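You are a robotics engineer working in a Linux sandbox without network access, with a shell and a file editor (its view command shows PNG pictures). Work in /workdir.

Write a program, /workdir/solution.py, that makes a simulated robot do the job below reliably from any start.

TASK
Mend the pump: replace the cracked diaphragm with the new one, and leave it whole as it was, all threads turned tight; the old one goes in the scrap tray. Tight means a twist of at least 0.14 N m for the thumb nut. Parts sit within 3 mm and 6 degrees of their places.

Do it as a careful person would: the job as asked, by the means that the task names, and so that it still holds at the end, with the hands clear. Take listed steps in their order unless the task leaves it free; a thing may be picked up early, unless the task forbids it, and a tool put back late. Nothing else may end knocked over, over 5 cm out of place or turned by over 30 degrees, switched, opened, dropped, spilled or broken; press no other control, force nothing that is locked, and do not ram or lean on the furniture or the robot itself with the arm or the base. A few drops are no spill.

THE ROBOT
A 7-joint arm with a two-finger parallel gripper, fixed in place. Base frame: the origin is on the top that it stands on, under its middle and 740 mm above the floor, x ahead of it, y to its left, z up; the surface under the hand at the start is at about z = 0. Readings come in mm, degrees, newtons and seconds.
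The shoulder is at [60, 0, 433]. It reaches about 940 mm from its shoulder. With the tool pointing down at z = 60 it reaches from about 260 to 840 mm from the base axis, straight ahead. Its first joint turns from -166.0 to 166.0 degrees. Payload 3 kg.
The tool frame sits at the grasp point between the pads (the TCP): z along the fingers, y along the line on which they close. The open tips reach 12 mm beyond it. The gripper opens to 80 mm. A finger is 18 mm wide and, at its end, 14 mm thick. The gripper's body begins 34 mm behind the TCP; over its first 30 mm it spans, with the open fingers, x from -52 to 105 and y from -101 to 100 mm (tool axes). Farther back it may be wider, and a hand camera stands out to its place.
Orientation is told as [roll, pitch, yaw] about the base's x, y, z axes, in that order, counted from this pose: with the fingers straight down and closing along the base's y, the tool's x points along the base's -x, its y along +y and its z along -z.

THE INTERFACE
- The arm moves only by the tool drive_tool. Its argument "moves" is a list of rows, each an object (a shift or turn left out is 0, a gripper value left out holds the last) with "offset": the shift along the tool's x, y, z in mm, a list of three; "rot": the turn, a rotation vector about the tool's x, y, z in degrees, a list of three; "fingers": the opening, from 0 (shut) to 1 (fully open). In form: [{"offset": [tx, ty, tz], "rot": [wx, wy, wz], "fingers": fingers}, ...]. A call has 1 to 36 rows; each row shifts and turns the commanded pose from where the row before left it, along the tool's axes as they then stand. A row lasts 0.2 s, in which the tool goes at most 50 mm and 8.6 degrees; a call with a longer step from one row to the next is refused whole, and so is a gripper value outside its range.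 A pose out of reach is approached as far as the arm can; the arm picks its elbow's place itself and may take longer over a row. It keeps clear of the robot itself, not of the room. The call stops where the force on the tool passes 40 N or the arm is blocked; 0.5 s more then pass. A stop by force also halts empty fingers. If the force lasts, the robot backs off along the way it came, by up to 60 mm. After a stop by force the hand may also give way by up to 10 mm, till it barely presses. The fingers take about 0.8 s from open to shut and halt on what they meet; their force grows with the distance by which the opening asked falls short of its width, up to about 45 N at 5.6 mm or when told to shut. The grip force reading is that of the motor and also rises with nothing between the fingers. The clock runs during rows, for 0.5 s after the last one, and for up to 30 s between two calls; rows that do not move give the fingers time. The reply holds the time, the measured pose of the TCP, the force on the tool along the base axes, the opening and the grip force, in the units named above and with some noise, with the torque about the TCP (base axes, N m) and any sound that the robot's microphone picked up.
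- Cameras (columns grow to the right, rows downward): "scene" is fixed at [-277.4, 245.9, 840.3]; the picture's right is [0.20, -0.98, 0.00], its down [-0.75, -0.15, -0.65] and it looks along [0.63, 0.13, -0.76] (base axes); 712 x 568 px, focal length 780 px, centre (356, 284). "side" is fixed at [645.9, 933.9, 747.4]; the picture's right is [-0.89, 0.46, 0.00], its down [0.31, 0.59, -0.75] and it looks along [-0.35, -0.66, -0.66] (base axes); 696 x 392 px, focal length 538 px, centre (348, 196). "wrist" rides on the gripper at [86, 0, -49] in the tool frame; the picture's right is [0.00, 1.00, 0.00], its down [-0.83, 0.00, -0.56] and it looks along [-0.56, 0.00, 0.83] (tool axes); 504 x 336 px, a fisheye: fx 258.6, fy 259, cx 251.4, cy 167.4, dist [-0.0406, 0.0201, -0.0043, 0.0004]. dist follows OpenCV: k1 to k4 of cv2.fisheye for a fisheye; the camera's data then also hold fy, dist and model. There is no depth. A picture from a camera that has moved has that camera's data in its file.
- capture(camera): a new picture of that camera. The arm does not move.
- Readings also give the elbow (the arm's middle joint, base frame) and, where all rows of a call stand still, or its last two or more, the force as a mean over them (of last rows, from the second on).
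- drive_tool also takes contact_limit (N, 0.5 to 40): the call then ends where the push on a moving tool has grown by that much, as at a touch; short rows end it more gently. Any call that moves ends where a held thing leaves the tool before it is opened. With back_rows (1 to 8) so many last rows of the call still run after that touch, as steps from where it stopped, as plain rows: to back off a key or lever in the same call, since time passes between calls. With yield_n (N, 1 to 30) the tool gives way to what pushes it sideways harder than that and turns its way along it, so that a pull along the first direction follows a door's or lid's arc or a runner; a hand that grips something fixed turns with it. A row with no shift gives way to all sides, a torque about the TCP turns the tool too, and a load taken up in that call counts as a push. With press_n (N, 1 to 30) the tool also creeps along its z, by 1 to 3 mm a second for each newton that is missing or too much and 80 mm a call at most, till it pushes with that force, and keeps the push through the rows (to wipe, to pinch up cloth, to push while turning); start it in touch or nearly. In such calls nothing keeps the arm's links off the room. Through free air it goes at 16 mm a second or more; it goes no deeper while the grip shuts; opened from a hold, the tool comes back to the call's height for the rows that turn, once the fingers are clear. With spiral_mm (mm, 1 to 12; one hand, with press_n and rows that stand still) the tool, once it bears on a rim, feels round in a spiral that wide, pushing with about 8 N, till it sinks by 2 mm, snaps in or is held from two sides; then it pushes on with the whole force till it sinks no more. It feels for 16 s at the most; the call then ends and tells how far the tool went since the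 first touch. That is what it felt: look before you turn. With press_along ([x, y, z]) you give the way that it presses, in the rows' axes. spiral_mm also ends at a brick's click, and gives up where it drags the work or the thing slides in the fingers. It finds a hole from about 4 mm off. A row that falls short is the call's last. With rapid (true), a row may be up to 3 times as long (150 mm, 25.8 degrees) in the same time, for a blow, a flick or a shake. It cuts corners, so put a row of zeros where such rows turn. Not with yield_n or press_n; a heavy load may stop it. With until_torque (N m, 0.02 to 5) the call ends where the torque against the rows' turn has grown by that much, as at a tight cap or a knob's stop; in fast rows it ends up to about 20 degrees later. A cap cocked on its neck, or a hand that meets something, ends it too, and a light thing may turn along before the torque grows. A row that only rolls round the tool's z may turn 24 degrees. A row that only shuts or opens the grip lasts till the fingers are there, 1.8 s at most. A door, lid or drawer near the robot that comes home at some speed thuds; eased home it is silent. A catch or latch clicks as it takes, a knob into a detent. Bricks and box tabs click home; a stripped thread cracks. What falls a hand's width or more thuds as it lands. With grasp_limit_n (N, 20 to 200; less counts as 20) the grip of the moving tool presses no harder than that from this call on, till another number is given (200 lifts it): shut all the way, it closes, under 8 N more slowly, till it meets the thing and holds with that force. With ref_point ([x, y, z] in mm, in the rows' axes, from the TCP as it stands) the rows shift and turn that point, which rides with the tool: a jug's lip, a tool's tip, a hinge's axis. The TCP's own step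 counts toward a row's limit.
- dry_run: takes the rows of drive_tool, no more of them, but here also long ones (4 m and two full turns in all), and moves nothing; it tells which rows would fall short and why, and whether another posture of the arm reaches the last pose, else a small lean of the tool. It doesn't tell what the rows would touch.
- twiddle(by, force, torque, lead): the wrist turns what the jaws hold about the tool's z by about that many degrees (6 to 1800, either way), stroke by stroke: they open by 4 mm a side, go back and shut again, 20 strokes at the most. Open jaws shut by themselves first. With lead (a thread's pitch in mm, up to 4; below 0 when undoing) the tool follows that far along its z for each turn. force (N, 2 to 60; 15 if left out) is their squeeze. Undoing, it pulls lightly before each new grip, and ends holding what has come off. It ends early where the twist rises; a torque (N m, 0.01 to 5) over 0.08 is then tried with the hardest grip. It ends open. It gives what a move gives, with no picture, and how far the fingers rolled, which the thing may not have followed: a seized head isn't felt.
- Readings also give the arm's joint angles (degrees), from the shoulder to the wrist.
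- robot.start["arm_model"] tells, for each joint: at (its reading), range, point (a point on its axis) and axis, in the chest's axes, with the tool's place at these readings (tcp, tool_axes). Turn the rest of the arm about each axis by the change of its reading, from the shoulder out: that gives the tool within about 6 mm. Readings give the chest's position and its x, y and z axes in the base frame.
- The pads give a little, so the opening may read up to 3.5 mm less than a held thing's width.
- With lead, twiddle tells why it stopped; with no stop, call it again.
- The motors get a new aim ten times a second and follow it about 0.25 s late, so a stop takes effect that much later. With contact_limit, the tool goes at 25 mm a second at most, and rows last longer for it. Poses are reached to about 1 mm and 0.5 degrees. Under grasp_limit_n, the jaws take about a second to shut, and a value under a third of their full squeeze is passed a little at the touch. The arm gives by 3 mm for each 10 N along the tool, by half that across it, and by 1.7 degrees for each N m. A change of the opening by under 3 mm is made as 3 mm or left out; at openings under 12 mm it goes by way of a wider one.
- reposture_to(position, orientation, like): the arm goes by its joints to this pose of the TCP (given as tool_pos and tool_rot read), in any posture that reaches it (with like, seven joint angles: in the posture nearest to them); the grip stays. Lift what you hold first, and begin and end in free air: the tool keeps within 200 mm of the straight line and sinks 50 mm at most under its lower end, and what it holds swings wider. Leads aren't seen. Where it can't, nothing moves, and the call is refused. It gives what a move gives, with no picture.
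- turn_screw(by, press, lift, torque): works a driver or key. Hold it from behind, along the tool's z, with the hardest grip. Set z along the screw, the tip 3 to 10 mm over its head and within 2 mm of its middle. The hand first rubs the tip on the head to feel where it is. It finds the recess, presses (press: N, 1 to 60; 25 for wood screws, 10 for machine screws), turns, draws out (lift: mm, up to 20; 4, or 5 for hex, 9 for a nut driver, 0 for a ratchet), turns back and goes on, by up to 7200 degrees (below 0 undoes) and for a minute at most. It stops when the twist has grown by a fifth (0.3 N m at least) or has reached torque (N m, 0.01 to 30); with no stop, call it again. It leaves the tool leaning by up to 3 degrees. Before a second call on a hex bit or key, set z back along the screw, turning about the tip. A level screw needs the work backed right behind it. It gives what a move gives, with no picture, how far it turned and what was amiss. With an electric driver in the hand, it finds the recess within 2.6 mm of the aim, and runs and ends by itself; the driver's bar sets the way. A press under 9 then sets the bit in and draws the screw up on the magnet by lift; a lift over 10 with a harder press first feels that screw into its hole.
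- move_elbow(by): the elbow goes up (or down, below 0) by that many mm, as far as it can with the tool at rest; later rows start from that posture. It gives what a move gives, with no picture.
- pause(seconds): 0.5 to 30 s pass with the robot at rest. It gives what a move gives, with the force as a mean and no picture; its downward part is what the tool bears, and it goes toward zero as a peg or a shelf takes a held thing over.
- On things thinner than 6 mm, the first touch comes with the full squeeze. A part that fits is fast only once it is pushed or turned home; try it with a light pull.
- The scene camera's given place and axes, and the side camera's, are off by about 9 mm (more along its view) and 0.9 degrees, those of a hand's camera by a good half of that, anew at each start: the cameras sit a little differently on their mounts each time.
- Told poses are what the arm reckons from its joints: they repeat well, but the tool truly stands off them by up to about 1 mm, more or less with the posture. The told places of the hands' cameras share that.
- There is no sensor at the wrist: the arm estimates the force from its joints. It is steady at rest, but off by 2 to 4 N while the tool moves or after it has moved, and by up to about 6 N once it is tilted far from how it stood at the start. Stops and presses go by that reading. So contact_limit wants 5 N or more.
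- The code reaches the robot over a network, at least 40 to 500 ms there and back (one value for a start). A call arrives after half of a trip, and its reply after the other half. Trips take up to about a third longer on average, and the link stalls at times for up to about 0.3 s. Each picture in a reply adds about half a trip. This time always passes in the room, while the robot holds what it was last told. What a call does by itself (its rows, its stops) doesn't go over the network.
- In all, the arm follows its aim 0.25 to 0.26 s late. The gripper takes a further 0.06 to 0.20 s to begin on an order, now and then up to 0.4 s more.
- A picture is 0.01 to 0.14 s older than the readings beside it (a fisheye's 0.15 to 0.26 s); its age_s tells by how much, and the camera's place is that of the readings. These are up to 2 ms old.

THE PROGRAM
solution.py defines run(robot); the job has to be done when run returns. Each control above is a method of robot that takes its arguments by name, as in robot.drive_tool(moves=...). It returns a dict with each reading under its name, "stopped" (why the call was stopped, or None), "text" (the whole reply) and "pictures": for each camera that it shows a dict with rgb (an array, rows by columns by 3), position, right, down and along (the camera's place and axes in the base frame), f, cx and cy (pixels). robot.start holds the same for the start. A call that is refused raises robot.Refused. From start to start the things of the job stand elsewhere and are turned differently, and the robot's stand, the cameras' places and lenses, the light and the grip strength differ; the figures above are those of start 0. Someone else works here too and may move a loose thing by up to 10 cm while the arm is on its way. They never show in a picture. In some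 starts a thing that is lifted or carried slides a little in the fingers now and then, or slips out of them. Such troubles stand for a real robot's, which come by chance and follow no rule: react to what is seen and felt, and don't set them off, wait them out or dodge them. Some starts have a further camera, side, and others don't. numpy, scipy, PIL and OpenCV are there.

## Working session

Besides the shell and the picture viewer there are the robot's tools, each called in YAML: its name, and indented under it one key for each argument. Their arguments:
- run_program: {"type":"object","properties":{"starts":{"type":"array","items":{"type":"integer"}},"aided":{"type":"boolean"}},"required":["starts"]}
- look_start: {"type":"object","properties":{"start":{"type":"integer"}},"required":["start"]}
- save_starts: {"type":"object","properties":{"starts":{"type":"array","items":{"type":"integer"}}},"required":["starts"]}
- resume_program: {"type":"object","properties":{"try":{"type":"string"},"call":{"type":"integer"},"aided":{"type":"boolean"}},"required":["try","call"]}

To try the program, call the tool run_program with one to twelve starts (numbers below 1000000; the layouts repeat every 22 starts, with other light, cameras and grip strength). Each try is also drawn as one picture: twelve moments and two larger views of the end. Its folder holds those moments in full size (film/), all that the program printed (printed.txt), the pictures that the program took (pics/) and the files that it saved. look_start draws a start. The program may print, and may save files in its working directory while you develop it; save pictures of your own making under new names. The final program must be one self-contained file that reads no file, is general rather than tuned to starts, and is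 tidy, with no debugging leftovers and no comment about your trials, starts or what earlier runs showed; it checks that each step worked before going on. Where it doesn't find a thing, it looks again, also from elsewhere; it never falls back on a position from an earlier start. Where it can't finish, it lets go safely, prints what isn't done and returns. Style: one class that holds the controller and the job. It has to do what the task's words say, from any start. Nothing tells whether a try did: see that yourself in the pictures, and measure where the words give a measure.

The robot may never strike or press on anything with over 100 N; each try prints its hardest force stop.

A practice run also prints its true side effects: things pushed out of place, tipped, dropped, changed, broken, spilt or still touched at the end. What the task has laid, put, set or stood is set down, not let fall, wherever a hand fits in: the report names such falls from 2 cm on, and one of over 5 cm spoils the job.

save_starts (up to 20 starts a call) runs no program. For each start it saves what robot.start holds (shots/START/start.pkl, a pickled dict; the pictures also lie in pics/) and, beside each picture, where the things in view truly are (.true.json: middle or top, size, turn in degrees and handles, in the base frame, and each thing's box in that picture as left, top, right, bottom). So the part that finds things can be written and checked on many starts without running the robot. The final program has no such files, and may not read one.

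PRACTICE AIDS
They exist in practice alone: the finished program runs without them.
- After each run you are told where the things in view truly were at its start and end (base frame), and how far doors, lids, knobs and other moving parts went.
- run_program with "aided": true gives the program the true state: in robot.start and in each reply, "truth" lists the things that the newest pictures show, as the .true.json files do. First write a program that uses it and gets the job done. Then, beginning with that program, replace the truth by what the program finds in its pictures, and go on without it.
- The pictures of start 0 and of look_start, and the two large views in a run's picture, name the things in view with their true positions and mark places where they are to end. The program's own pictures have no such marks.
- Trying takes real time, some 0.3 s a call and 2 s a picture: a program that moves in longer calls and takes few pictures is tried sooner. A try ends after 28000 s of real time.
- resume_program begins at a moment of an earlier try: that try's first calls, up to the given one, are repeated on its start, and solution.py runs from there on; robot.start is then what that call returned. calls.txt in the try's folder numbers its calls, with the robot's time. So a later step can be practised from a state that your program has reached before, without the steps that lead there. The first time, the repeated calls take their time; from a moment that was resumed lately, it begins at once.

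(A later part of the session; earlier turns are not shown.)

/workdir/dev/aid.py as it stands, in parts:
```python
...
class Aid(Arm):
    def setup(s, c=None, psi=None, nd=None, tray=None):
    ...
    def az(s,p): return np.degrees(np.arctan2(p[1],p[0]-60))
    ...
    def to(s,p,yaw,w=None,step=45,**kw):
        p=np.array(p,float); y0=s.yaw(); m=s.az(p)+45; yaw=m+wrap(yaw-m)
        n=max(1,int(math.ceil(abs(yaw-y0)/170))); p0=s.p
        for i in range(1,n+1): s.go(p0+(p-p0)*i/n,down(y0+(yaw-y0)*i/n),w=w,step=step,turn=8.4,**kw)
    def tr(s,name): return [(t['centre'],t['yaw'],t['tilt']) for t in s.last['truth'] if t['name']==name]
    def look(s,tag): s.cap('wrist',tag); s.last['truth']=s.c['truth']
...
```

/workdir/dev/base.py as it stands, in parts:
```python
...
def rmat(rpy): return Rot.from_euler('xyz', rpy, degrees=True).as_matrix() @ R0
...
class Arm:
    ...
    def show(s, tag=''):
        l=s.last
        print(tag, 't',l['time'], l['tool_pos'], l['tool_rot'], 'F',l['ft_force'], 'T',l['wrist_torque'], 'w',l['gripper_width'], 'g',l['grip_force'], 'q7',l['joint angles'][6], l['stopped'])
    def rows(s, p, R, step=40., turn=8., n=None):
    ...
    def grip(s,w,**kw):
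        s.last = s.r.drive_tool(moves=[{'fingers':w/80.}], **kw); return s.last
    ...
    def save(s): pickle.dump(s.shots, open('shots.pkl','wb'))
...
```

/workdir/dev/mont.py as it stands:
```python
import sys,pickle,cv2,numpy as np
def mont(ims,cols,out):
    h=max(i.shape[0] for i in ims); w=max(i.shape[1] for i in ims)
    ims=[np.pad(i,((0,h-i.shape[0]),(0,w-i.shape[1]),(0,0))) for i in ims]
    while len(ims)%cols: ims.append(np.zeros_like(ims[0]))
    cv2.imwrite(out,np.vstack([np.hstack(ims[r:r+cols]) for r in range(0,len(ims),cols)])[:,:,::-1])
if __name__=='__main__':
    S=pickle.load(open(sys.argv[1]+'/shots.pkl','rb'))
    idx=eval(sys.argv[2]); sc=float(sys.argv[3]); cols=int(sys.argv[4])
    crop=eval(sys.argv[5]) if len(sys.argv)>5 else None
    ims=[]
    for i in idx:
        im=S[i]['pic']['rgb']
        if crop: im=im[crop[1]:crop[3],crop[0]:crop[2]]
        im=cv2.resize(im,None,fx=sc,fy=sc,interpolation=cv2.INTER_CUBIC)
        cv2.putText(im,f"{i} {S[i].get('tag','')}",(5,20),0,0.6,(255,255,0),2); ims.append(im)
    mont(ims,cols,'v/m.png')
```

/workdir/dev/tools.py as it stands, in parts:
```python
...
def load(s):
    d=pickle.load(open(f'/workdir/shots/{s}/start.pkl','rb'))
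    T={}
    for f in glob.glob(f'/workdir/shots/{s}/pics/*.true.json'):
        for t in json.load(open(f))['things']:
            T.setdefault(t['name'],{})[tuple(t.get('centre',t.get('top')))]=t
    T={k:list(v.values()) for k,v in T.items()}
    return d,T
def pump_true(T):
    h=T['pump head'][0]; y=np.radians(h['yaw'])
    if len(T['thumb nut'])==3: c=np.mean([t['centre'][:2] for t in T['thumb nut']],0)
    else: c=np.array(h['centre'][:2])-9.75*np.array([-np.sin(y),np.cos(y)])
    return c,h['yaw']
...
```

View /workdir/v/m.png

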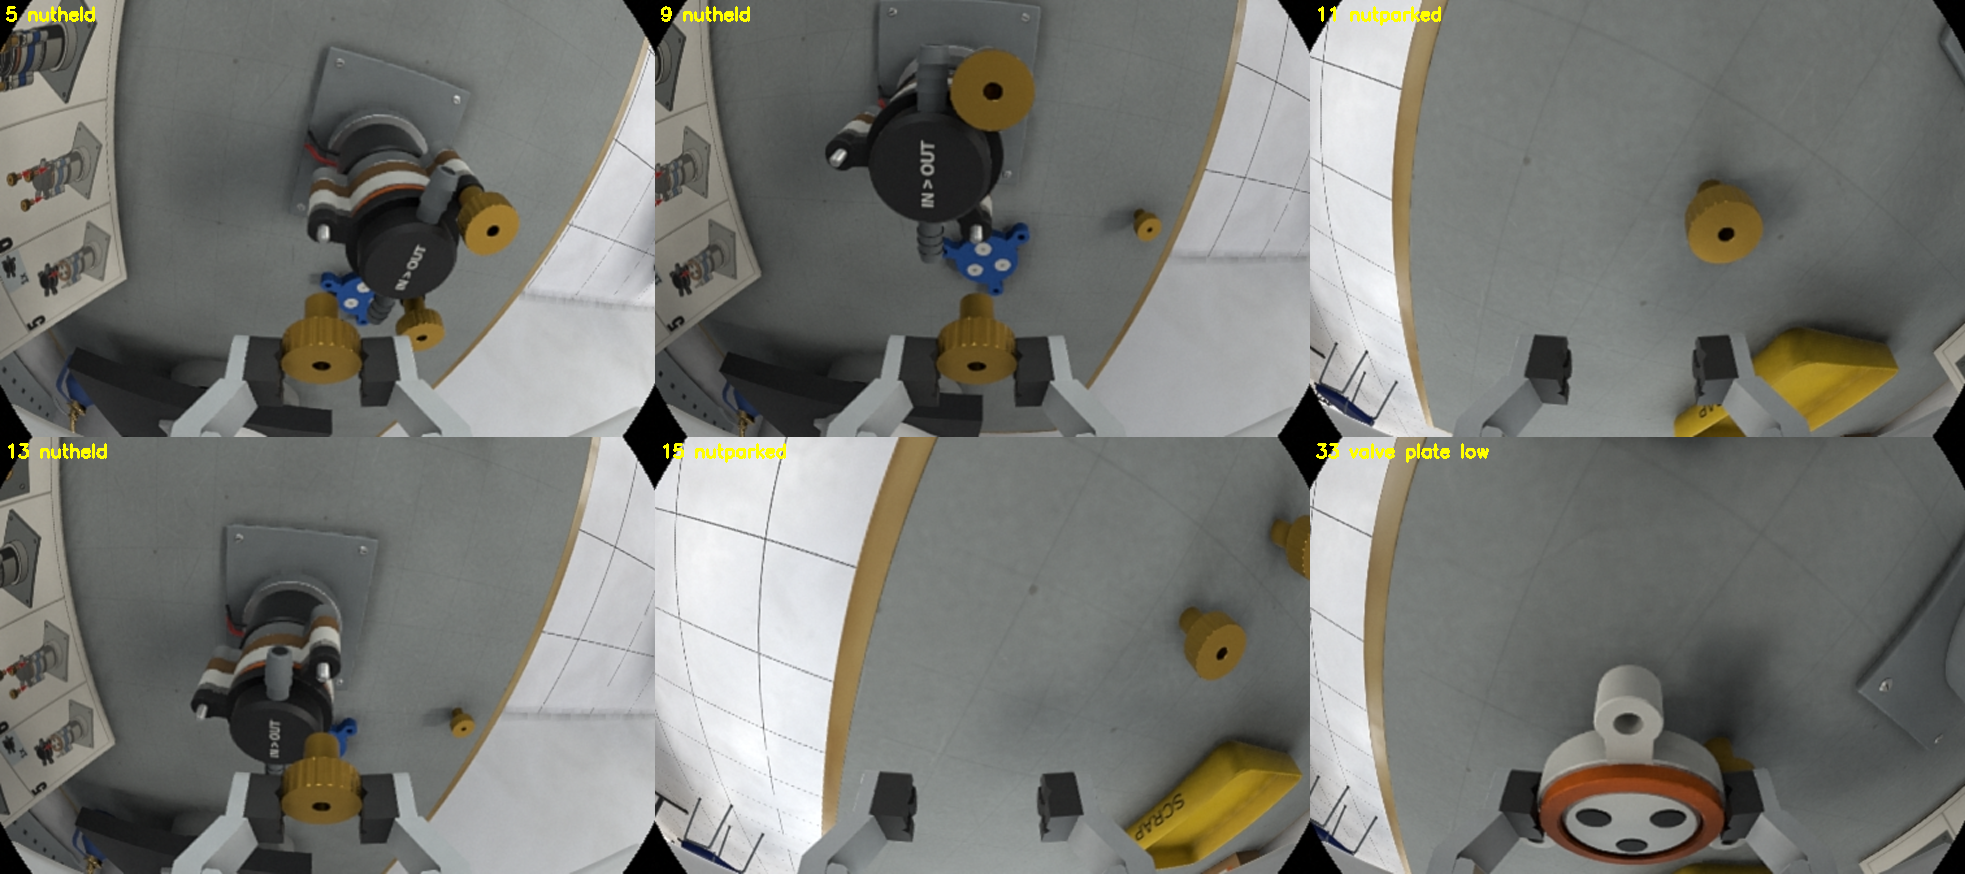

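```bash
cd /workdir
grep -h nutdown runs/008_start{5,2,4,13}/printed.txt | cut -c1-50; cd dev; python3 - <<'EOF'
from tools import *
from base import *
np.set_printoptions(precision=3,suppress=True,linewidth=150)
for st in (5,2,16,4,13):
    S=pickle.load(open(f'../runs/008_start{st}/shots.pkl','rb'))
    A=[];B=[]
    for s in S:
        if s['cam']!='wrist': continue
        p=s['pic']; R=rmat(s['rot']); C=np.array([p['right'],p['down'],p['along']])
        A.append(R.T@(p['position']-np.array(s['pos'])))
        N=np.array([[0,1,0],[-0.8269,0,-0.5623],[-0.5623,0,0.8269]])
        B.append(Rot.from_matrix(R.T@C.T@N).as_rotvec(degrees=True))
    print(st,np.mean(A,0),np.std(A,0),np.mean(B,0),np.std(B,0),p['f'],p['fy'],p['cx'],p['cy'],p['dist'],p['rgb'].shape)
EOF
```

```text
nutdown t 82.2 [630.9, -105.0, 31.4] [-0.2, -0.1, 
nutdown t 149.2 [669.9, -45.2, 31.7] [0.2, 0.0, 40
nutdown t 218.0 [589.8, -160.0, 30.5] [0.0, -0.1, 
nutdown t 77.0 [293.5, 300.4, 30.8] [0.0, 0.1, 97.
nutdown t 142.9 [308.8, 229.4, 30.7] [-0.1, 0.0, 8
nutdown t 208.2 [283.8, 368.3, 29.3] [0.1, -0.3, 1
nutdown t 83.7 [548.3, 328.8, 31.2] [0.0, -0.1, 79
nutdown t 154.2 [590.4, 371.4, 31.2] [-0.1, -0.1, 
nutdown t 223.8 [607.6, 311.0, 31.8] [-0.1, 0.2, 7
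nutdown t 84.0 [403.8, 177.4, 31.0] [0.0, -0.1, 72
nutdown t 154.5 [361.4, 134.4, 30.6] [0.0, 0.1, 69
nutdown t 224.4 [584.4, 435.3, 30.4] [-0.2, 0.2, 8
5 [ 85.753   0.018 -49.283] [0.356 0.273 0.288] [ 0.05  -0.033 -0.021] [0.066 0.05  0.069] 258.6 259.0 251.4 167.4 [-0.041  0.02  -0.004  0.   ] (336, 504, 3)
2 [ 85.846  -0.18  -48.902] [0.301 0.324 0.175] [ 0.04   0.039 -0.02 ] [0.069 0.054 0.044] 258.6 259.0 251.4 167.4 [-0.041  0.02  -0.004  0.   ] (336, 504, 3)
16 [ 85.855   0.283 -49.445] [0.308 0.395 0.2  ] [ 0.026 -0.    -0.021] [0.045 0.048 0.046] 258.6 259.0 251.4 167.4 [-0.041  0.02  -0.004  0.   ] (336, 504, 3)
4 [ 85.824   0.22  -49.417] [0.303 0.457 0.27 ] [-0.03  -0.008 -0.127] [0.069 0.066 0.084] 258.6 259.0 251.4 167.4 [-0.041  0.02  -0.004  0.   ] (336, 504, 3)
13 [ 86.298   0.13  -49.356] [0.438 0.398 0.298] [-0.056 -0.002 -0.01 ] [0.073 0.054 0.095] 258.6 259.0 251.4 167.4 [-0.041  0.02  -0.004  0.   ] (336, 504, 3)
```

```bash
cd /workdir; cat > dev/geom.py <<'EOF'
import math
from types import SimpleNamespace as Record

import cv2
import numpy as np
from scipy import ndimage
from scipy.optimize import least_squares
from scipy.spatial.transform import Rotation

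# ---------------------------------------------------------------- poses

UP = np.array([0.0, 0.0, 1.0])
FINGERS_DOWN = np.diag([-1.0, 1.0, -1.0])


def wrap(angle, period=360.0):
    return (angle + period / 2) % period - period / 2


def polar(radius, angle, z=0.0):
    return np.array([radius * math.cos(math.radians(angle)), radius * math.sin(math.radians(angle)), z])


def bearing(v):
    return math.degrees(math.atan2(v[1], v[0]))


def unit(v):
    return v / np.maximum(np.linalg.norm(v, axis=-1, keepdims=True), 1e-9)


def frame(place=(0, 0, 0), turn=(0, 0, 0)):
    """A 4 x 4 pose from a place and a rotation vector in degrees."""
    pose = np.eye(4)
    pose[:3, :3] = Rotation.from_rotvec(turn, degrees=True).as_matrix()
    pose[:3, 3] = place
    return pose


def level(place, yaw):
    return frame(place, (0, 0, yaw))


def hand_at(place, yaw, lean=0.0):
    """The tool pointing down; a positive lean tips the hand away from its camera's side."""
    pose = level(place, yaw) @ frame(turn=(0, lean, 0))
    pose[:3, :3] = pose[:3, :3] @ FINGERS_DOWN
    return pose


def inverse(pose):
    out = np.eye(4)
    out[:3, :3] = pose[:3, :3].T
    out[:3, 3] = -pose[:3, :3].T @ pose[:3, 3]
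    return out


def apply(pose, points):
    return np.asarray(points, float) @ pose[:3, :3].T + pose[:3, 3]


def shifted(pose, by):
    return frame(by) @ pose


def yaw_of(pose):
    return bearing(pose[:3, 1]) - 90.0


def tilt_of(pose):
    return math.degrees(math.acos(np.clip(pose[2, 2], -1, 1)))


def turn_between(a, b):
    """The rotation vector, in degrees and in a's axes, that turns a into b."""
    return Rotation.from_matrix(a[:3, :3].T @ b[:3, :3]).as_rotvec(degrees=True)


# ---------------------------------------------------------------- cameras

def make_view(picture):
    pose = np.eye(4)
    u, _, vt = np.linalg.svd(np.array([picture['right'], picture['down'], picture['along']], float).T)
    pose[:3, :3] = u @ vt
    pose[:3, 3] = picture['position']
    return Record(rgb=np.asarray(picture['rgb']), pose=pose, dist=picture.get('dist'),
                  focal=np.array([picture['f'], picture.get('fy', picture['f'])], float),
                  centre=np.array([picture['cx'], picture['cy']], float))


def fisheye_gain(view, theta):
    k, t = view.dist, theta * theta
    return 1 + t * (k[0] + t * (k[1] + t * (k[2] + t * k[3])))


def to_pixels(view, q):
    """Pixels of points given in the camera's own axes."""
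    if view.dist is None:
        return view.centre + view.focal * q[..., :2] / np.maximum(q[..., 2:], 1e-3)
    r = np.hypot(q[..., 0], q[..., 1]) + 1e-9
    theta = np.arctan2(r, q[..., 2])
    return view.centre + view.focal * q[..., :2] * (theta * fisheye_gain(view, theta) / r)[..., None]


def to_rays(view, pixels):
    """Unit rays, in the camera's own axes, through pixels."""
    m = (np.asarray(pixels, float) - view.centre) / view.focal
    if view.dist is None:
        return unit(np.concatenate([m, np.ones_like(m[..., :1])], -1))
    bent = theta = np.linalg.norm(m, axis=-1, keepdims=True) + 1e-9
    for _ in range(4):
        theta = bent / fisheye_gain(view, theta)
    return np.concatenate([m / bent * np.sin(theta), np.cos(theta)], -1)


def project(view, points):
    return to_pixels(view, apply(inverse(view.pose), points))


def on_plane(view, pixels, z):
    rays = to_rays(view, pixels) @ view.pose[:3, :3].T
    eye = view.pose[:3, 3]
    return eye + rays * (z - eye[2]) / np.minimum(rays[..., 2:], -1e-3)


def sample(image, pixels):
    """Bilinear samples of an image at pixels of any shape; zero outside it."""
    flat = np.asarray(pixels, np.float32).reshape(-1, 2)
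    count, width = len(flat), 1024
    grid = np.zeros((count // width + 1, width, 2), np.float32)
    grid.reshape(-1, 2)[:count] = flat
    out = cv2.remap(image, grid, None, cv2.INTER_LINEAR, borderMode=cv2.BORDER_CONSTANT)
    return out.reshape((-1,) + image.shape[2:])[:count].reshape(np.shape(pixels)[:-1] + image.shape[2:])
EOF
cd dev; python3 - <<'EOF'
from tools import *
import geom as G
from base import rmat
from scipy.optimize import least_squares
np.set_printoptions(precision=2,suppress=True,linewidth=150)
# quick hand-eye from nut holes
def holes(v):
    hsv=cv2.cvtColor(v.rgb,cv2.COLOR_RGB2HSV).astype(float)
    m=((hsv[...,0]>15)&(hsv[...,0]<25)&(hsv[...,1]>110)&(hsv[...,2]>50)).astype(np.uint8)
    from scipy import ndimage as nd
    h=nd.binary_fill_holes(m)&(m==0); lab,n=nd.label(h); out=[]
    g=v.rgb[...,0].astype(float)
    for i in range(1,n+1):
        k=lab==i
        if 8<k.sum()<400 and g[k].min()<50:
            k2=nd.binary_dilation(k,iterations=2); rim=np.median(g[nd.binary_dilation(k2,iterations=2)&~k2]); w=np.clip((rim*0.8-g)/(rim*0.4),0,1)*k2
            yy,xx=np.nonzero(k2); out.append([np.average(xx,weights=w[k2]),np.average(yy,weights=w[k2])])
    return np.array(out).reshape(-1,2)
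NOM=np.eye(4); NOM[:3,:3]=np.array([[0,1,0],[-0.8269,0,-0.5623],[-0.5623,0,0.8269]]).T; NOM[:3,3]=[86,0,-49.3]
cal={}
for st in (5,2,16,4,13):
    S=pickle.load(open(f'../runs/008_start{st}/shots.pkl','rb')); d,T=load(st); c,psi=pump_true(T)
    for mode in ('cam','tool'):
        obs=[]
        for s in S[:16]:
            if s['tag'] not in ('over','cal','nut'): continue
            v=G.make_view(s['pic'])
            if mode=='tool':
                t=np.eye(4); t[:3,:3]=rmat(s['rot']); t[:3,3]=s['pos']; v.pose=t@NOM
            H=holes(v)
            for k,a in enumerate((90,210,330)):
                X=G.polar(40,a+psi,144)+[*c,0]; 
                if len(H):
                    dd=np.linalg.norm(G.on_plane(v,H,144)-X,axis=1)
                    if dd.min()<14: obs.append((v,k,H[dd.argmin()]))
        def res(x):
            E=G.frame(x[:3],x[3:6])
            return np.concatenate([G.to_pixels(v,G.apply(G.inverse(v.pose@E),G.polar(40,90+120*k+psi+x[8],144)+[c[0]+x[6],c[1]+x[7],0]))-u for v,k,u in obs])
        r=least_squares(res,np.zeros(9),loss='soft_l1'); print(st,mode,len(obs),r.x,'rms',np.sqrt(np.mean(r.fun**2)).round(2))
        cal[st,mode]=r.x
pickle.dump(cal,open('cal0.pkl','wb'))
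EOF
```

```text
5 cam 16 [-0.74 -2.94 -2.99  0.25  0.25  0.15  0.58  0.11  0.21] rms 0.24
5 tool 16 [-0.73 -3.08 -2.88  0.16  0.24  0.12  0.12 -0.17  0.16] rms 0.15
2 cam 14 [  2.85   4.15 -12.84  -0.52  -0.58  -0.53   0.08  -0.18   0.24] rms 0.31
2 tool 14 [  3.48   4.87 -12.34  -0.32  -0.78  -0.13  -0.24  -0.17  -0.26] rms 0.44
16 cam 17 [ 2.96 -2.2  -2.61  1.1  -0.57 -0.32  0.54  0.67  0.07] rms 0.57
16 tool 17 [ 3.34 -2.18 -2.5   1.07 -0.72 -0.29  0.7   0.16  0.02] rms 0.7
4 cam 17 [ 0.76  3.7  -0.37 -0.35 -0.5   0.37 -0.16  0.08  0.13] rms 0.19
4 tool 17 [ 0.74  3.94 -0.4  -0.34 -0.53 -0.03  0.54 -0.23  0.37] rms 0.26Traceback (most recent call last):
  File "<stdin>", line 30, in <module>
  File "<stdin>", line 17, in holes
    raise ZeroDivisionError(
        "Weights sum to zero, can't be normalized")
ZeroDivisionError: Weights sum to zero, can't be normalized
```

```bash
cd /workdir; cat > dev/solid.py <<'EOF'
# ---------------------------------------------------------------- solids

PAINTS = ('bench', 'grey', 'hole', 'white', 'black', 'brown', 'brass', 'blue', 'orange', 'hand')


def rod(paint, place, radius, length, turn=(0, 0, 0)):
    return paint, frame(place, turn), (radius, radius, length), True


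def block(paint, place, half_x, half_y, height, yaw=0.0):
    return paint, level(place, yaw), (half_x, half_y, height), False


def solid(pieces):
    """Rods and blocks, each rising along its own z, gathered into one body."""
    paints, poses, sizes, rounds = zip(*pieces)
    return Record(paint=np.array([PAINTS.index(p) for p in paints]), pose=np.array(poses),
                  size=np.array(sizes, float), round=np.array(rounds))


def joined(placed):
    """One body from (body, pose) pairs."""
    return Record(paint=np.concatenate([b.paint for b, _ in placed]),
                  pose=np.concatenate([pose @ b.pose for b, pose in placed]),
                  size=np.concatenate([b.size for b, _ in placed]),
                  round=np.concatenate([b.round for b, _ in placed]))


def cast(body, eye, rays):
    """For each ray: the distance to the body, the piece that is hit (-1 for none) and whether on an end face."""
    axes = body.pose[:, :3, :3].astype(np.float32)
    start = np.einsum('mj,mjk->km', eye - body.pose[:, :3, 3], axes).astype(np.float32)
    step = [rays.astype(np.float32) @ axes[:, :, k].T + np.float32(1e-7) for k in range(3)]
    size = body.size.T.astype(np.float32)

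    def slab(k, low, high):
        a, b = (low - start[k]) / step[k], (high - start[k]) / step[k]
        return np.minimum(a, b), np.maximum(a, b)

    with np.errstate(divide='ignore', invalid='ignore'):
        z_in, z_out = slab(2, 0, size[2])
        (x_in, x_out), (y_in, y_out) = slab(0, -size[0], size[0]), slab(1, -size[1], size[1])
        a = step[0] ** 2 + step[1] ** 2
        middle = -(start[0] * step[0] + start[1] * step[1]) / a
        half = np.sqrt(size[0] ** 2 / a - ((start[0] * step[1] - start[1] * step[0]) / a) ** 2)
        side_in = np.where(body.round, middle - half, np.maximum(x_in, y_in))
        side_out = np.where(body.round, middle + half, np.minimum(x_out, y_out))
        enter = np.maximum(side_in, z_in)
        enter = np.where((enter < np.minimum(side_out, z_out)) & (enter > 0), enter, np.inf)
    piece = enter.argmin(1)
    each = np.arange(len(rays))
    distance = enter[each, piece]
    return distance, np.where(np.isfinite(distance), piece, -1), z_in[each, piece] > side_in[each, piece]


def outlines(body, eye, spacing):
    """Points along the rims, edges and silhouettes of every piece, with their directions and pieces."""
    points, tangents, owners = [], [], []

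    def line(a, b):
        count = int(np.linalg.norm(np.subtract(b, a)) / spacing)
        part = (np.arange(count)[:, None] + 0.5) / max(count, 1)
        return a + part * np.subtract(b, a), np.tile(unit(np.subtract(b, a)), (count, 1))

    for k, (pose, (sx, sy, height), is_round) in enumerate(zip(body.pose, body.size, body.round)):
        levels = (height,) if height < 0.5 else (0.0, height)
        if is_round:
            angle = np.linspace(0, 2 * np.pi, max(12, int(2 * np.pi * sx / spacing)), endpoint=False)
            ring = np.stack([np.cos(angle), np.sin(angle), 0 * angle], 1)
            curves = [(sx * ring + z * UP, ring[:, [1, 0, 2]] * [-1, 1, 0]) for z in levels]
            seen_from = apply(inverse(pose), eye)
            spread = math.degrees(math.acos(min(1.0, sx / max(math.hypot(*seen_from[:2]), 1e-6))))
            feet = [polar(sx, bearing(seen_from) + sign * spread) for sign in (-1, 1)]
        else:
            feet = [np.array([sx * i, sy * j, 0.0]) for i, j in ((1, 1), (-1, 1), (-1, -1), (1, -1))]
            curves = [line(feet[i - 1] + z * UP, feet[i] + z * UP) for i in range(4) for z in levels]
        curves += [line(foot, foot + height * UP) for foot in feet]
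        points.append(apply(pose, np.concatenate([c[0] for c in curves])))
        tangents.append(np.concatenate([c[1] for c in curves]) @ pose[:3, :3].T)
        owners.append(np.full(len(points[-1]), k))
    return np.concatenate(points), np.concatenate(tangents), np.concatenate(owners)


def visible_edges(view, body, pose, around=()):
    """The edges of a body at a pose that a view shows as a change of paint, with the other bodies around it.

    Each has a point in the body's frame, a pixel, the paint on its telling side and a normal away from that side.
    """
    eye = view.pose[:3, 3]
    scene = joined([(body, pose), *around])
    spacing = max(1.0, 2.5 * np.linalg.norm(pose[:3, 3] - eye) / view.focal[0])
    points, tangents, owner = outlines(joined([(body, pose)]), eye, spacing)
    pixels = project(view, points)
    along = unit(project(view, points + 0.2 * tangents) - pixels)
    normal = np.stack([-along[:, 1], along[:, 0]], 1)
    reach = np.linalg.norm(points - eye, axis=1)
    sides = [cast(scene, eye, to_rays(view, pixels + s * 0.6 * normal) @ view.pose[:3, :3].T) for s in (-1, 1)]
    (far_a, piece_a, _), (far_b, piece_b, _) = sides
    paint_a, paint_b = (np.where(p < 0, 0, scene.paint[p]) for p in (piece_a, piece_b))
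    keep = ((piece_a == owner) & (far_b > reach - 1.5)) | ((piece_b == owner) & (far_a > reach - 1.5))
    keep &= (paint_a != paint_b) & (np.maximum(paint_a, paint_b) != PAINTS.index('hand'))
    keep &= np.all((pixels > 3) & (pixels < np.array(view.rgb.shape[1::-1]) - 4), axis=1)
    normal[paint_b > paint_a] *= -1
    return Record(point=apply(inverse(pose), points[keep]), pixel=pixels[keep], normal=normal[keep],
                  paint=np.maximum(paint_a, paint_b)[keep], other=np.minimum(paint_a, paint_b)[keep], owner=owner[keep])


EOF
cat > dev/parts.py <<'EOF'
# ---------------------------------------------------------------- the pump's parts (mm; origin in the middle of the underside)

LUGS = (90.0, 210.0, 330.0)
STUD_CIRCLE = 40.0


def lugged(paint, height, lug_height, holes=True):
    pieces = [rod(paint, (0, 0, 0), 28.0, height)]
    for a in LUGS:
        pieces += [rod(paint, polar(STUD_CIRCLE, a), 7.5, lug_height), block(paint, polar(32, a), 6, 5, lug_height, a)]
        if holes:
            pieces.append(rod('hole', polar(STUD_CIRCLE, a, lug_height), 3.0, 0.05))
    return pieces


def diaphragm(paint):
    return solid(lugged(paint, 12, 12) + [rod('white', polar(14, a + 180, 12), 6.5, 0.3) for a in LUGS])


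NUT = solid([rod('brass', (0, 0, 0), 5.5, 15), rod('brass', (0, 0, 15), 12.3, 11), rod('hole', (0, 0, 26), 2.6, 0.05)])
VALVE = solid(lugged('white', 16, 16) + [rod('orange', (0, 0, 16), 27, 1), rod('white', (0, 0, 17), 22, 0.05)]
              + [rod('black', polar(12, a + 180, 17), 5, 0.1) for a in LUGS])
HEAD = solid(lugged('black', 9, 9) + [rod('black', (0, 0, 9), 25, 11), rod('black', (0, 0, 20), 22.5, 3)]
             + [rod('grey', (s * 25, 0, 16), 5.5, 21, (0, s * 90, 0)) for s in (-1, 1)])
MOTOR = solid([block('grey', (0, 0, 0), 70, 55, 5), rod('grey', (0, 0, 5), 36, 10), rod('black', (0, 0, 15), 29, 50)]
              + [(p, shifted(q, (0, 0, 65)), s, r) for p, q, s, r in lugged('grey', 15, 15, False)]
              + [rod('grey', polar(STUD_CIRCLE, a, 80), 2.5, 48) for a in LUGS])
OLD, NEW = diaphragm('brown'), diaphragm('blue')
EOF
cat > dev/vt.py <<'EOF'
import pickle,numpy as np,cv2,sys
from mont import mont
from tools import load,pump_true
exec(open('/workdir/dev/geom.py').read()); exec(open('/workdir/dev/solid.py').read()); exec(open('/workdir/dev/parts.py').read())
np.set_printoptions(precision=2,suppress=True,linewidth=160)
def rectify(v,pose,half,res,gamma=0.7):
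    """top-down picture of the plane z=0 of pose"""
    g=np.arange(-half,half+1e-6,res); X,Y=np.meshgrid(g,-g)
    im=sample(cv2.resize(v.rgb,None,fx=4,fy=4,interpolation=cv2.INTER_CUBIC),project(v,apply(pose,np.stack([X,Y,0*X],-1)))*4+1.5)
    return (255*(im/255.)**gamma).astype(np.uint8)
def overlay(v,items,around=(),sc=4,margin=15,gamma=0.7):
    im=cv2.resize((255*(v.rgb/255.)**gamma).astype(np.uint8),None,fx=sc,fy=sc,interpolation=cv2.INTER_CUBIC); P=[]
    for i,(b,p) in enumerate(items):
        e=visible_edges(v,b,p,[it for j,it in enumerate(items) if j!=i]+list(around)); P.append(e.pixel)
        for u in e.pixel: cv2.circle(im,(int(round((u[0]+.5)*sc-.5)),int(round((u[1]+.5)*sc-.5))),1,(0,255,0),-1)
    P=np.concatenate(P)
    if not len(P): return im
    a=np.maximum(P.min(0)-margin,0).astype(int)*sc; b=(P.max(0)+margin).astype(int)*sc
    return im[a[1]:b[1],a[0]:b[0]].copy()
EOF
cd dev; python3 - <<'EOF'
from vt import *
cal=pickle.load(open('cal0.pkl','rb')) if 0 else {}
st=4; x=np.array([ 0.76,3.7,-0.37,-0.35,-0.5,0.37,-0.16,0.08,0.13])
S=pickle.load(open(f'../runs/008_start{st}/shots.pkl','rb')); d,T=load(st); c,psi=pump_true(T)
P=level([c[0]+x[6],c[1]+x[7],0],psi+x[8])
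def V(i):
    v=make_view(S[i]['pic']); v.pose=v.pose@frame(x[:3],x[3:6]); return v
Z=lambda z:P@frame((0,0,z))
nuts=[(NUT,P@frame(polar(40,a,118))) for a in LUGS]
ims=[overlay(V(1),nuts+[(HEAD,Z(109)),(VALVE,Z(92)),(OLD,Z(80))],[(MOTOR,P)]),overlay(V(16),[(HEAD,Z(109))],[(VALVE,Z(92)),(OLD,Z(80)),(MOTOR,P)]),overlay(V(18),[(HEAD,Z(109))],[(VALVE,Z(92)),(OLD,Z(80)),(MOTOR,P)]),
overlay(V(28),[(VALVE,Z(92))],[(OLD,Z(80)),(MOTOR,P)]),overlay(V(38),[(OLD,Z(80))],[(MOTOR,P)]),overlay(V(49),[(MOTOR,P)],sc=3)]
mont(ims,3,'../v/m.png')
EOF
```

```text
(no output)
```

View /workdir/v/m.png

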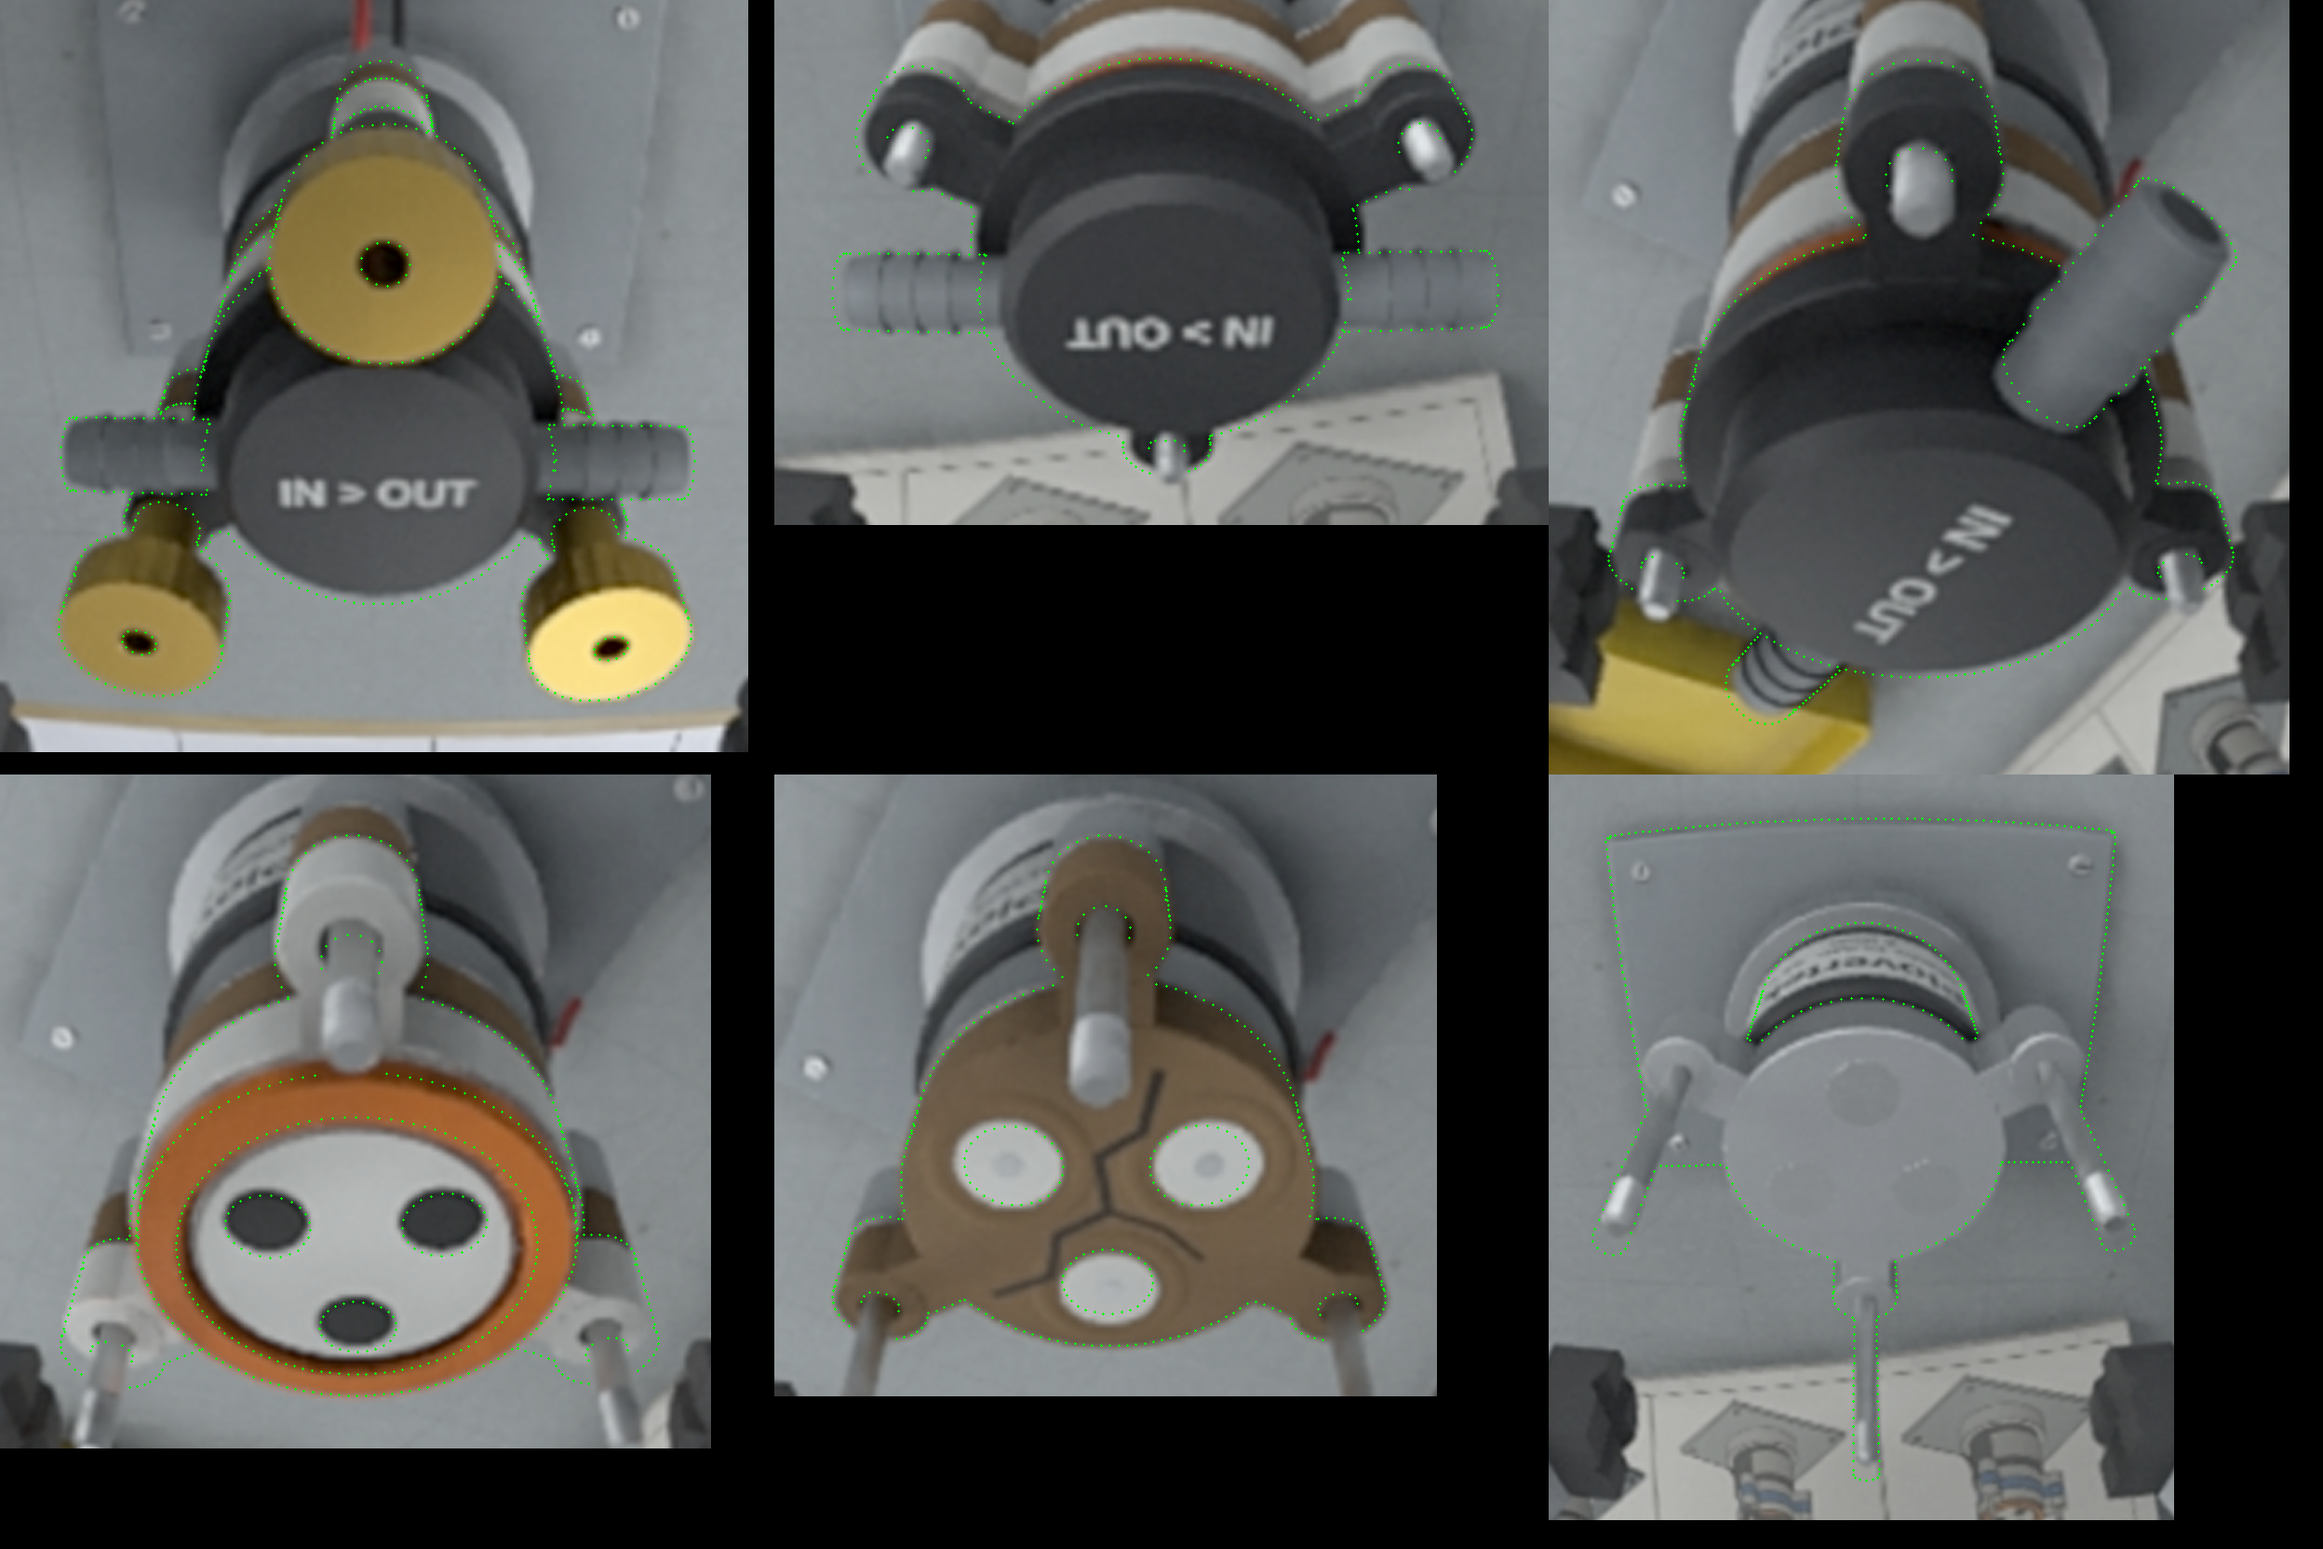

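```bash
cd /workdir; python3 - <<'EOF'
t=open('dev/parts.py').read()
t=t.replace("polar(14, a + 180, 12), 6.5, 0.3","polar(15, a + 180, 12), 7.0, 0.3")
t=t.replace("lugged('white', 16, 16) + [rod('orange', (0, 0, 16), 27, 1), rod('white', (0, 0, 17), 22, 0.05)]","lugged('white', 14, 14) + [rod('orange', (0, 0, 14), 27, 3), rod('white', (0, 0, 17), 21, 0.05)]")
t=t.replace("rod('black', (0, 0, 9), 25, 11), rod('black', (0, 0, 20), 22.5, 3)","rod('black', (0, 0, 9), 23, 11), rod('black', (0, 0, 20), 21.5, 3)").replace("(s * 25, 0, 16), 5.5, 21","(s * 22, 0, 16), 5.5, 24").replace("2.5, 48)","2.5, 45)")
open('dev/parts.py','w').write(t)
EOF
cat >> dev/vt.py <<'EOF'
CAL={5:[-0.74,-2.94,-2.99,0.25,0.25,0.15,0.58,0.11,0.21],2:[2.85,4.15,-12.84,-0.52,-0.58,-0.53,0.08,-0.18,0.24],16:[2.96,-2.2,-2.61,1.1,-0.57,-0.32,0.54,0.67,0.07],4:[0.76,3.7,-0.37,-0.35,-0.5,0.37,-0.16,0.08,0.13]}
def run8(st):
    x=np.array(CAL[st]); S=pickle.load(open(f'/workdir/runs/008_start{st}/shots.pkl','rb')); d,T=load(st); c,psi=pump_true(T)
    P=level([c[0]+x[6],c[1]+x[7],0],psi+x[8]); V=[]
    for s in S:
        v=make_view(s['pic']); v.pose=v.pose@frame(x[:3],x[3:6]); v.tag=s['tag']; v.w=s['w']
        v.tool=np.eye(4); v.tool[:3,:3]=Rotation.from_euler('xyz',s['rot'],degrees=True).as_matrix()@FINGERS_DOWN; v.tool[:3,3]=s['pos']; v.truth=s['truth']; V.append(v)
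    return V,P,T
EOF
cd dev; python3 - <<'EOF'
from vt import *
import time
def q(a): return np.percentile(a,[2,20,50,80,98])
for st in (5,2,16,4):
    V,P,T=run8(st); Z=lambda z:P@frame((0,0,z)); acc={}; bs=[]
    nuts=[(NUT,P@frame(polar(40,a,118))) for a in LUGS]
    for i,items in [(i,nuts+[(HEAD,Z(109)),(VALVE,Z(92)),(OLD,Z(80))]) for i in (0,1,2,3)]+[(i,[(HEAD,Z(109)),(VALVE,Z(92)),(OLD,Z(80))]) for i in (16,17)]+[(i,[(VALVE,Z(92)),(OLD,Z(80))]) for i in (26,27)]+[(i,[(OLD,Z(80))]) for i in (36,37)]:
        v=V[i]; yy,xx=np.mgrid[:336,:504]; px=np.stack([xx,yy],-1).reshape(-1,2)
        t=time.time(); sc=joined(items+[(MOTOR,P)]); d,p,_=cast(sc,v.pose[:3,3],to_rays(v,px)@v.pose[:3,:3].T)
        lab=np.where(p<0,0,sc.paint[p]).reshape(336,504)
        w=apply(inverse(P),on_plane(v,px,0)); bench=((lab.ravel()==0)&(w[:,0]>-250)&(w[:,0]<200)&(w[:,1]>-200)&(w[:,1]<90)).reshape(336,504)
        b=np.median(v.rgb[bench],0); bs.append(b)
        hsv=cv2.cvtColor((v.rgb/b).astype(np.float32),cv2.COLOR_RGB2HSV)
        for k,n in enumerate(PAINTS):
            m=ndimage.binary_erosion(bench if k==0 else lab==k,iterations=1 if n=='hole' else 2)
            if m.any(): acc.setdefault(n,[]).append(hsv[m])
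    print(st,np.array(bs).astype(int).tolist())
    for n,a in acc.items():
        a=np.concatenate(a); print('  ',n.ljust(7),'H',q(a[:,0]).round() if n in('brown','brass','orange') else '','S',q(a[:,1]),'V',q(a[:,2]))
EOF
```

```text
5 [[118, 124, 125], [102, 108, 109], [109, 115, 116], [116, 123, 124], [106, 112, 113], [111, 117, 117], [107, 113, 114], [107, 113, 113], [102, 107, 108], [112, 118, 118]]
   bench   H  S [0.   0.01 0.02 0.02 0.49] V [0.6  0.89 1.01 1.08 1.19]
   grey    H  S [0.01 0.03 0.04 0.06 0.09] V [0.39 0.63 0.8  0.91 1.15]
   hole    H  S [0.   0.94 1.   1.   1.  ] V [0.   0.05 0.09 0.2  0.44]
   white   H  S [0.03 0.05 0.07 0.09 0.25] V [0.66 1.16 1.45 1.53 1.6 ]
   black   H  S [0.01 0.03 0.05 0.08 0.21] V [0.09 0.23 0.33 0.45 1.26]
   brown   H [24. 27. 28. 30. 32.] S [0.39 0.47 0.49 0.51 0.56] V [0.32 0.62 0.77 0.81 0.86]
   brass   H [36. 38. 39. 40. 49.] S [0.37 0.65 0.7  0.73 0.89] V [0.3  0.71 0.89 1.3  2.  ]
   orange  H [19. 20. 21. 22. 22.] S [0.77 0.81 0.84 0.86 0.89] V [1.07 1.39 1.45 1.5  1.55]
2 [[106, 108, 106], [113, 115, 113], [113, 115, 113], [109, 111, 110], [113, 115, 113], [109, 111, 108], [91, 93, 92], [98, 100, 98], [102, 104, 102], [110, 112, 110]]
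   bench   H  S [0.   0.01 0.01 0.02 0.13] V [0.59 0.92 1.01 1.08 1.17]
   grey    H  S [0.01 0.03 0.04 0.05 0.17] V [0.37 0.62 0.81 0.91 1.13]
   hole    H  S [0.82 1.   1.   1.   1.  ] V [0.02 0.05 0.09 0.15 0.36]
   white   H  S [0.04 0.06 0.06 0.08 0.53] V [0.51 1.09 1.39 1.58 1.65]
   black   H  S [0.01 0.02 0.04 0.06 0.16] V [0.07 0.21 0.32 0.46 1.11]
   brown   H [26. 28. 28. 30. 31.] S [0.39 0.48 0.5  0.51 0.59] V [0.32 0.61 0.77 0.82 0.86]
   brass   H [37. 38. 39. 40. 42.] S [0.55 0.66 0.7  0.72 0.89] V [0.33 0.73 0.98 1.17 2.02]
   orange  H [19. 20. 21. 21. 22.] S [0.64 0.8  0.83 0.86 0.89] V [1.19 1.42 1.5  1.54 1.59]
16 [[108, 111, 109], [113, 116, 114], [121, 125, 123], [116, 120, 118], [108, 111, 110], [114, 118, 115], [108, 112, 110], [111, 114, 111], [108, 111, 110], [106, 109, 106]]
   bench   H  S [0.   0.01 0.01 0.02 0.7 ] V [0.57 0.9  1.01 1.09 1.21]
   grey    H  S [0.01 0.02 0.03 0.04 0.11] V [0.38 0.64 0.8  0.9  1.17]
   hole    H  S [0. 1. 1. 1. 1.] V [0.   0.04 0.1  0.2  0.51]
   white   H  S [0.02 0.05 0.07 0.1  0.55] V [0.59 1.06 1.47 1.58 1.67]
   black   H  S [0.01 0.02 0.03 0.05 0.15] V [0.1  0.24 0.34 0.45 1.31]
   brown   H [26. 28. 29. 30. 31.] S [0.16 0.46 0.49 0.51 0.55] V [0.33 0.67 0.81 0.85 1.21]
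   brass   H [37. 38. 39. 39. 56.] S [0.41 0.65 0.7  0.72 0.87] V [0.31 0.74 0.96 1.21 2.26]
   orange  H [19. 20. 21. 21. 22.] S [0.73 0.8  0.83 0.86 0.89] V [1.1  1.43 1.51 1.54 1.59]
4 [[108, 115, 117], [100, 107, 110], [116, 123, 126], [110, 117, 120], [103, 109, 112], [108, 115, 117], [106, 112, 114], [110, 117, 119], [103, 109, 111], [110, 116, 118]]
   bench   H  S [0.   0.01 0.01 0.02 0.07] V [0.56 0.83 1.01 1.08 1.18]
   grey    H  S [0.01 0.03 0.04 0.05 0.08] V [0.36 0.59 0.79 0.9  1.13]
   hole    H  S [0.54 1.   1.   1.   1.  ] V [0.01 0.03 0.12 0.18 0.39]
   white   H  S [0.03 0.06 0.06 0.08 0.27] V [0.61 1.09 1.41 1.5  1.57]
   black   H  S [0.01 0.02 0.04 0.06 0.15] V [0.08 0.23 0.31 0.42 1.17]
   brown   H [26. 28. 29. 29. 30.] S [0.39 0.47 0.49 0.5  0.54] V [0.33 0.62 0.75 0.79 0.83]
   brass   H [36. 38. 38. 39. 41.] S [0.46 0.66 0.7  0.72 0.88] V [0.26 0.73 0.87 1.25 2.48]
   orange  H [19. 20. 21. 21. 22.] S [0.77 0.82 0.84 0.86 0.88] V [0.94 1.34 1.41 1.47 1.51]
```

```bash
cd /workdir
tail -3 runs/008_start5/calls.txt; cat dev/base.py dev/aid.py > solution.py; cat >> solution.py <<'EOF'
def run(robot):
    a=Aid(robot); a.last=robot.drive_tool(moves=[{}]); a.p,a.R=a.pose()
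    a.setup([500,15],0.0,([264,51],179))
    def pick(p,z,y,w,name):
        a.to(np.array([*p[:2],190]),y,w=w); a.to(np.array([*p[:2],z+50]),y); a.look(name+' before'); a.to(np.array([*p[:2],z]),y,step=8); a.grip(0); a.to(np.array([*p[:2],175]),y)
    def insert(zb,dz,y,off,name):
        c=a.c0+[*off,0]
        a.to(c+Z(175),y); a.to(c+Z(128+dz),y); a.look(name+' over'); a.show('over')
        a.to(c+Z(118+dz),y,step=1.5,contact_limit=8); a.show(f'{name} {off}')
        if a.last['stopped']: a.to(a.p+Z(8),y); return False
        a.to(c+Z(zb+dz-4),y,step=4,contact_limit=10); a.show(' seat'); return True
    try:
        pick(a.nd,13.5,29,70,'new')
        for off in ((2.5,0),(0,2),(1.5,0),(0,1),(0,0)):
            if insert(80,13.5,30,off,'new'): break
        a.grip(68); a.to(a.c0+Z(175),30); a.look('new in'); print(a.tr('new diaphragm'))
        pick([370.3,-104.6],13.5,30,70,'valve')
        for off in ((-2,0),(0,-1.5),(0,0)):
            if insert(92,13.5,30,off,'valve'): break
        a.grip(68); a.to(a.c0+Z(175),30); a.look('valve in'); print(a.tr('valve plate'),a.tr('seal ring'))
        pick([500,-160],13.5,30,70,'head')
        for off in ((0,0),(0.7,0),(-0.7,0)):
            if insert(109,13.5,30,off,'head'): break
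        a.grip(68); a.to(a.c0+Z(175),30); a.look('head in'); print(a.tr('pump head'))
        st=a.studs[1]; y0=a.az(st)+45+156
        pick([631,-105],23.5,a.az([631,-105])+45,40,'nut')
        a.to(st+Z(175),y0); a.to(st+Z(153),y0); a.look('nut over')
        a.to(st+Z(140),y0,step=1.5,contact_limit=6); a.show('nut touch'); a.look('nut on'); print(a.tr('thumb nut'))
    finally: a.save()
EOF
sed -i "s/l\['joint angles'\]\[6\], l\['stopped'\])/l['joint angles'][6], (l['stopped'] or '')[:50])/" solution.py dev/base.py
```

```text
160 310.8 s capture
161 311.7 s drive_tool
162 311.8 s capture
```

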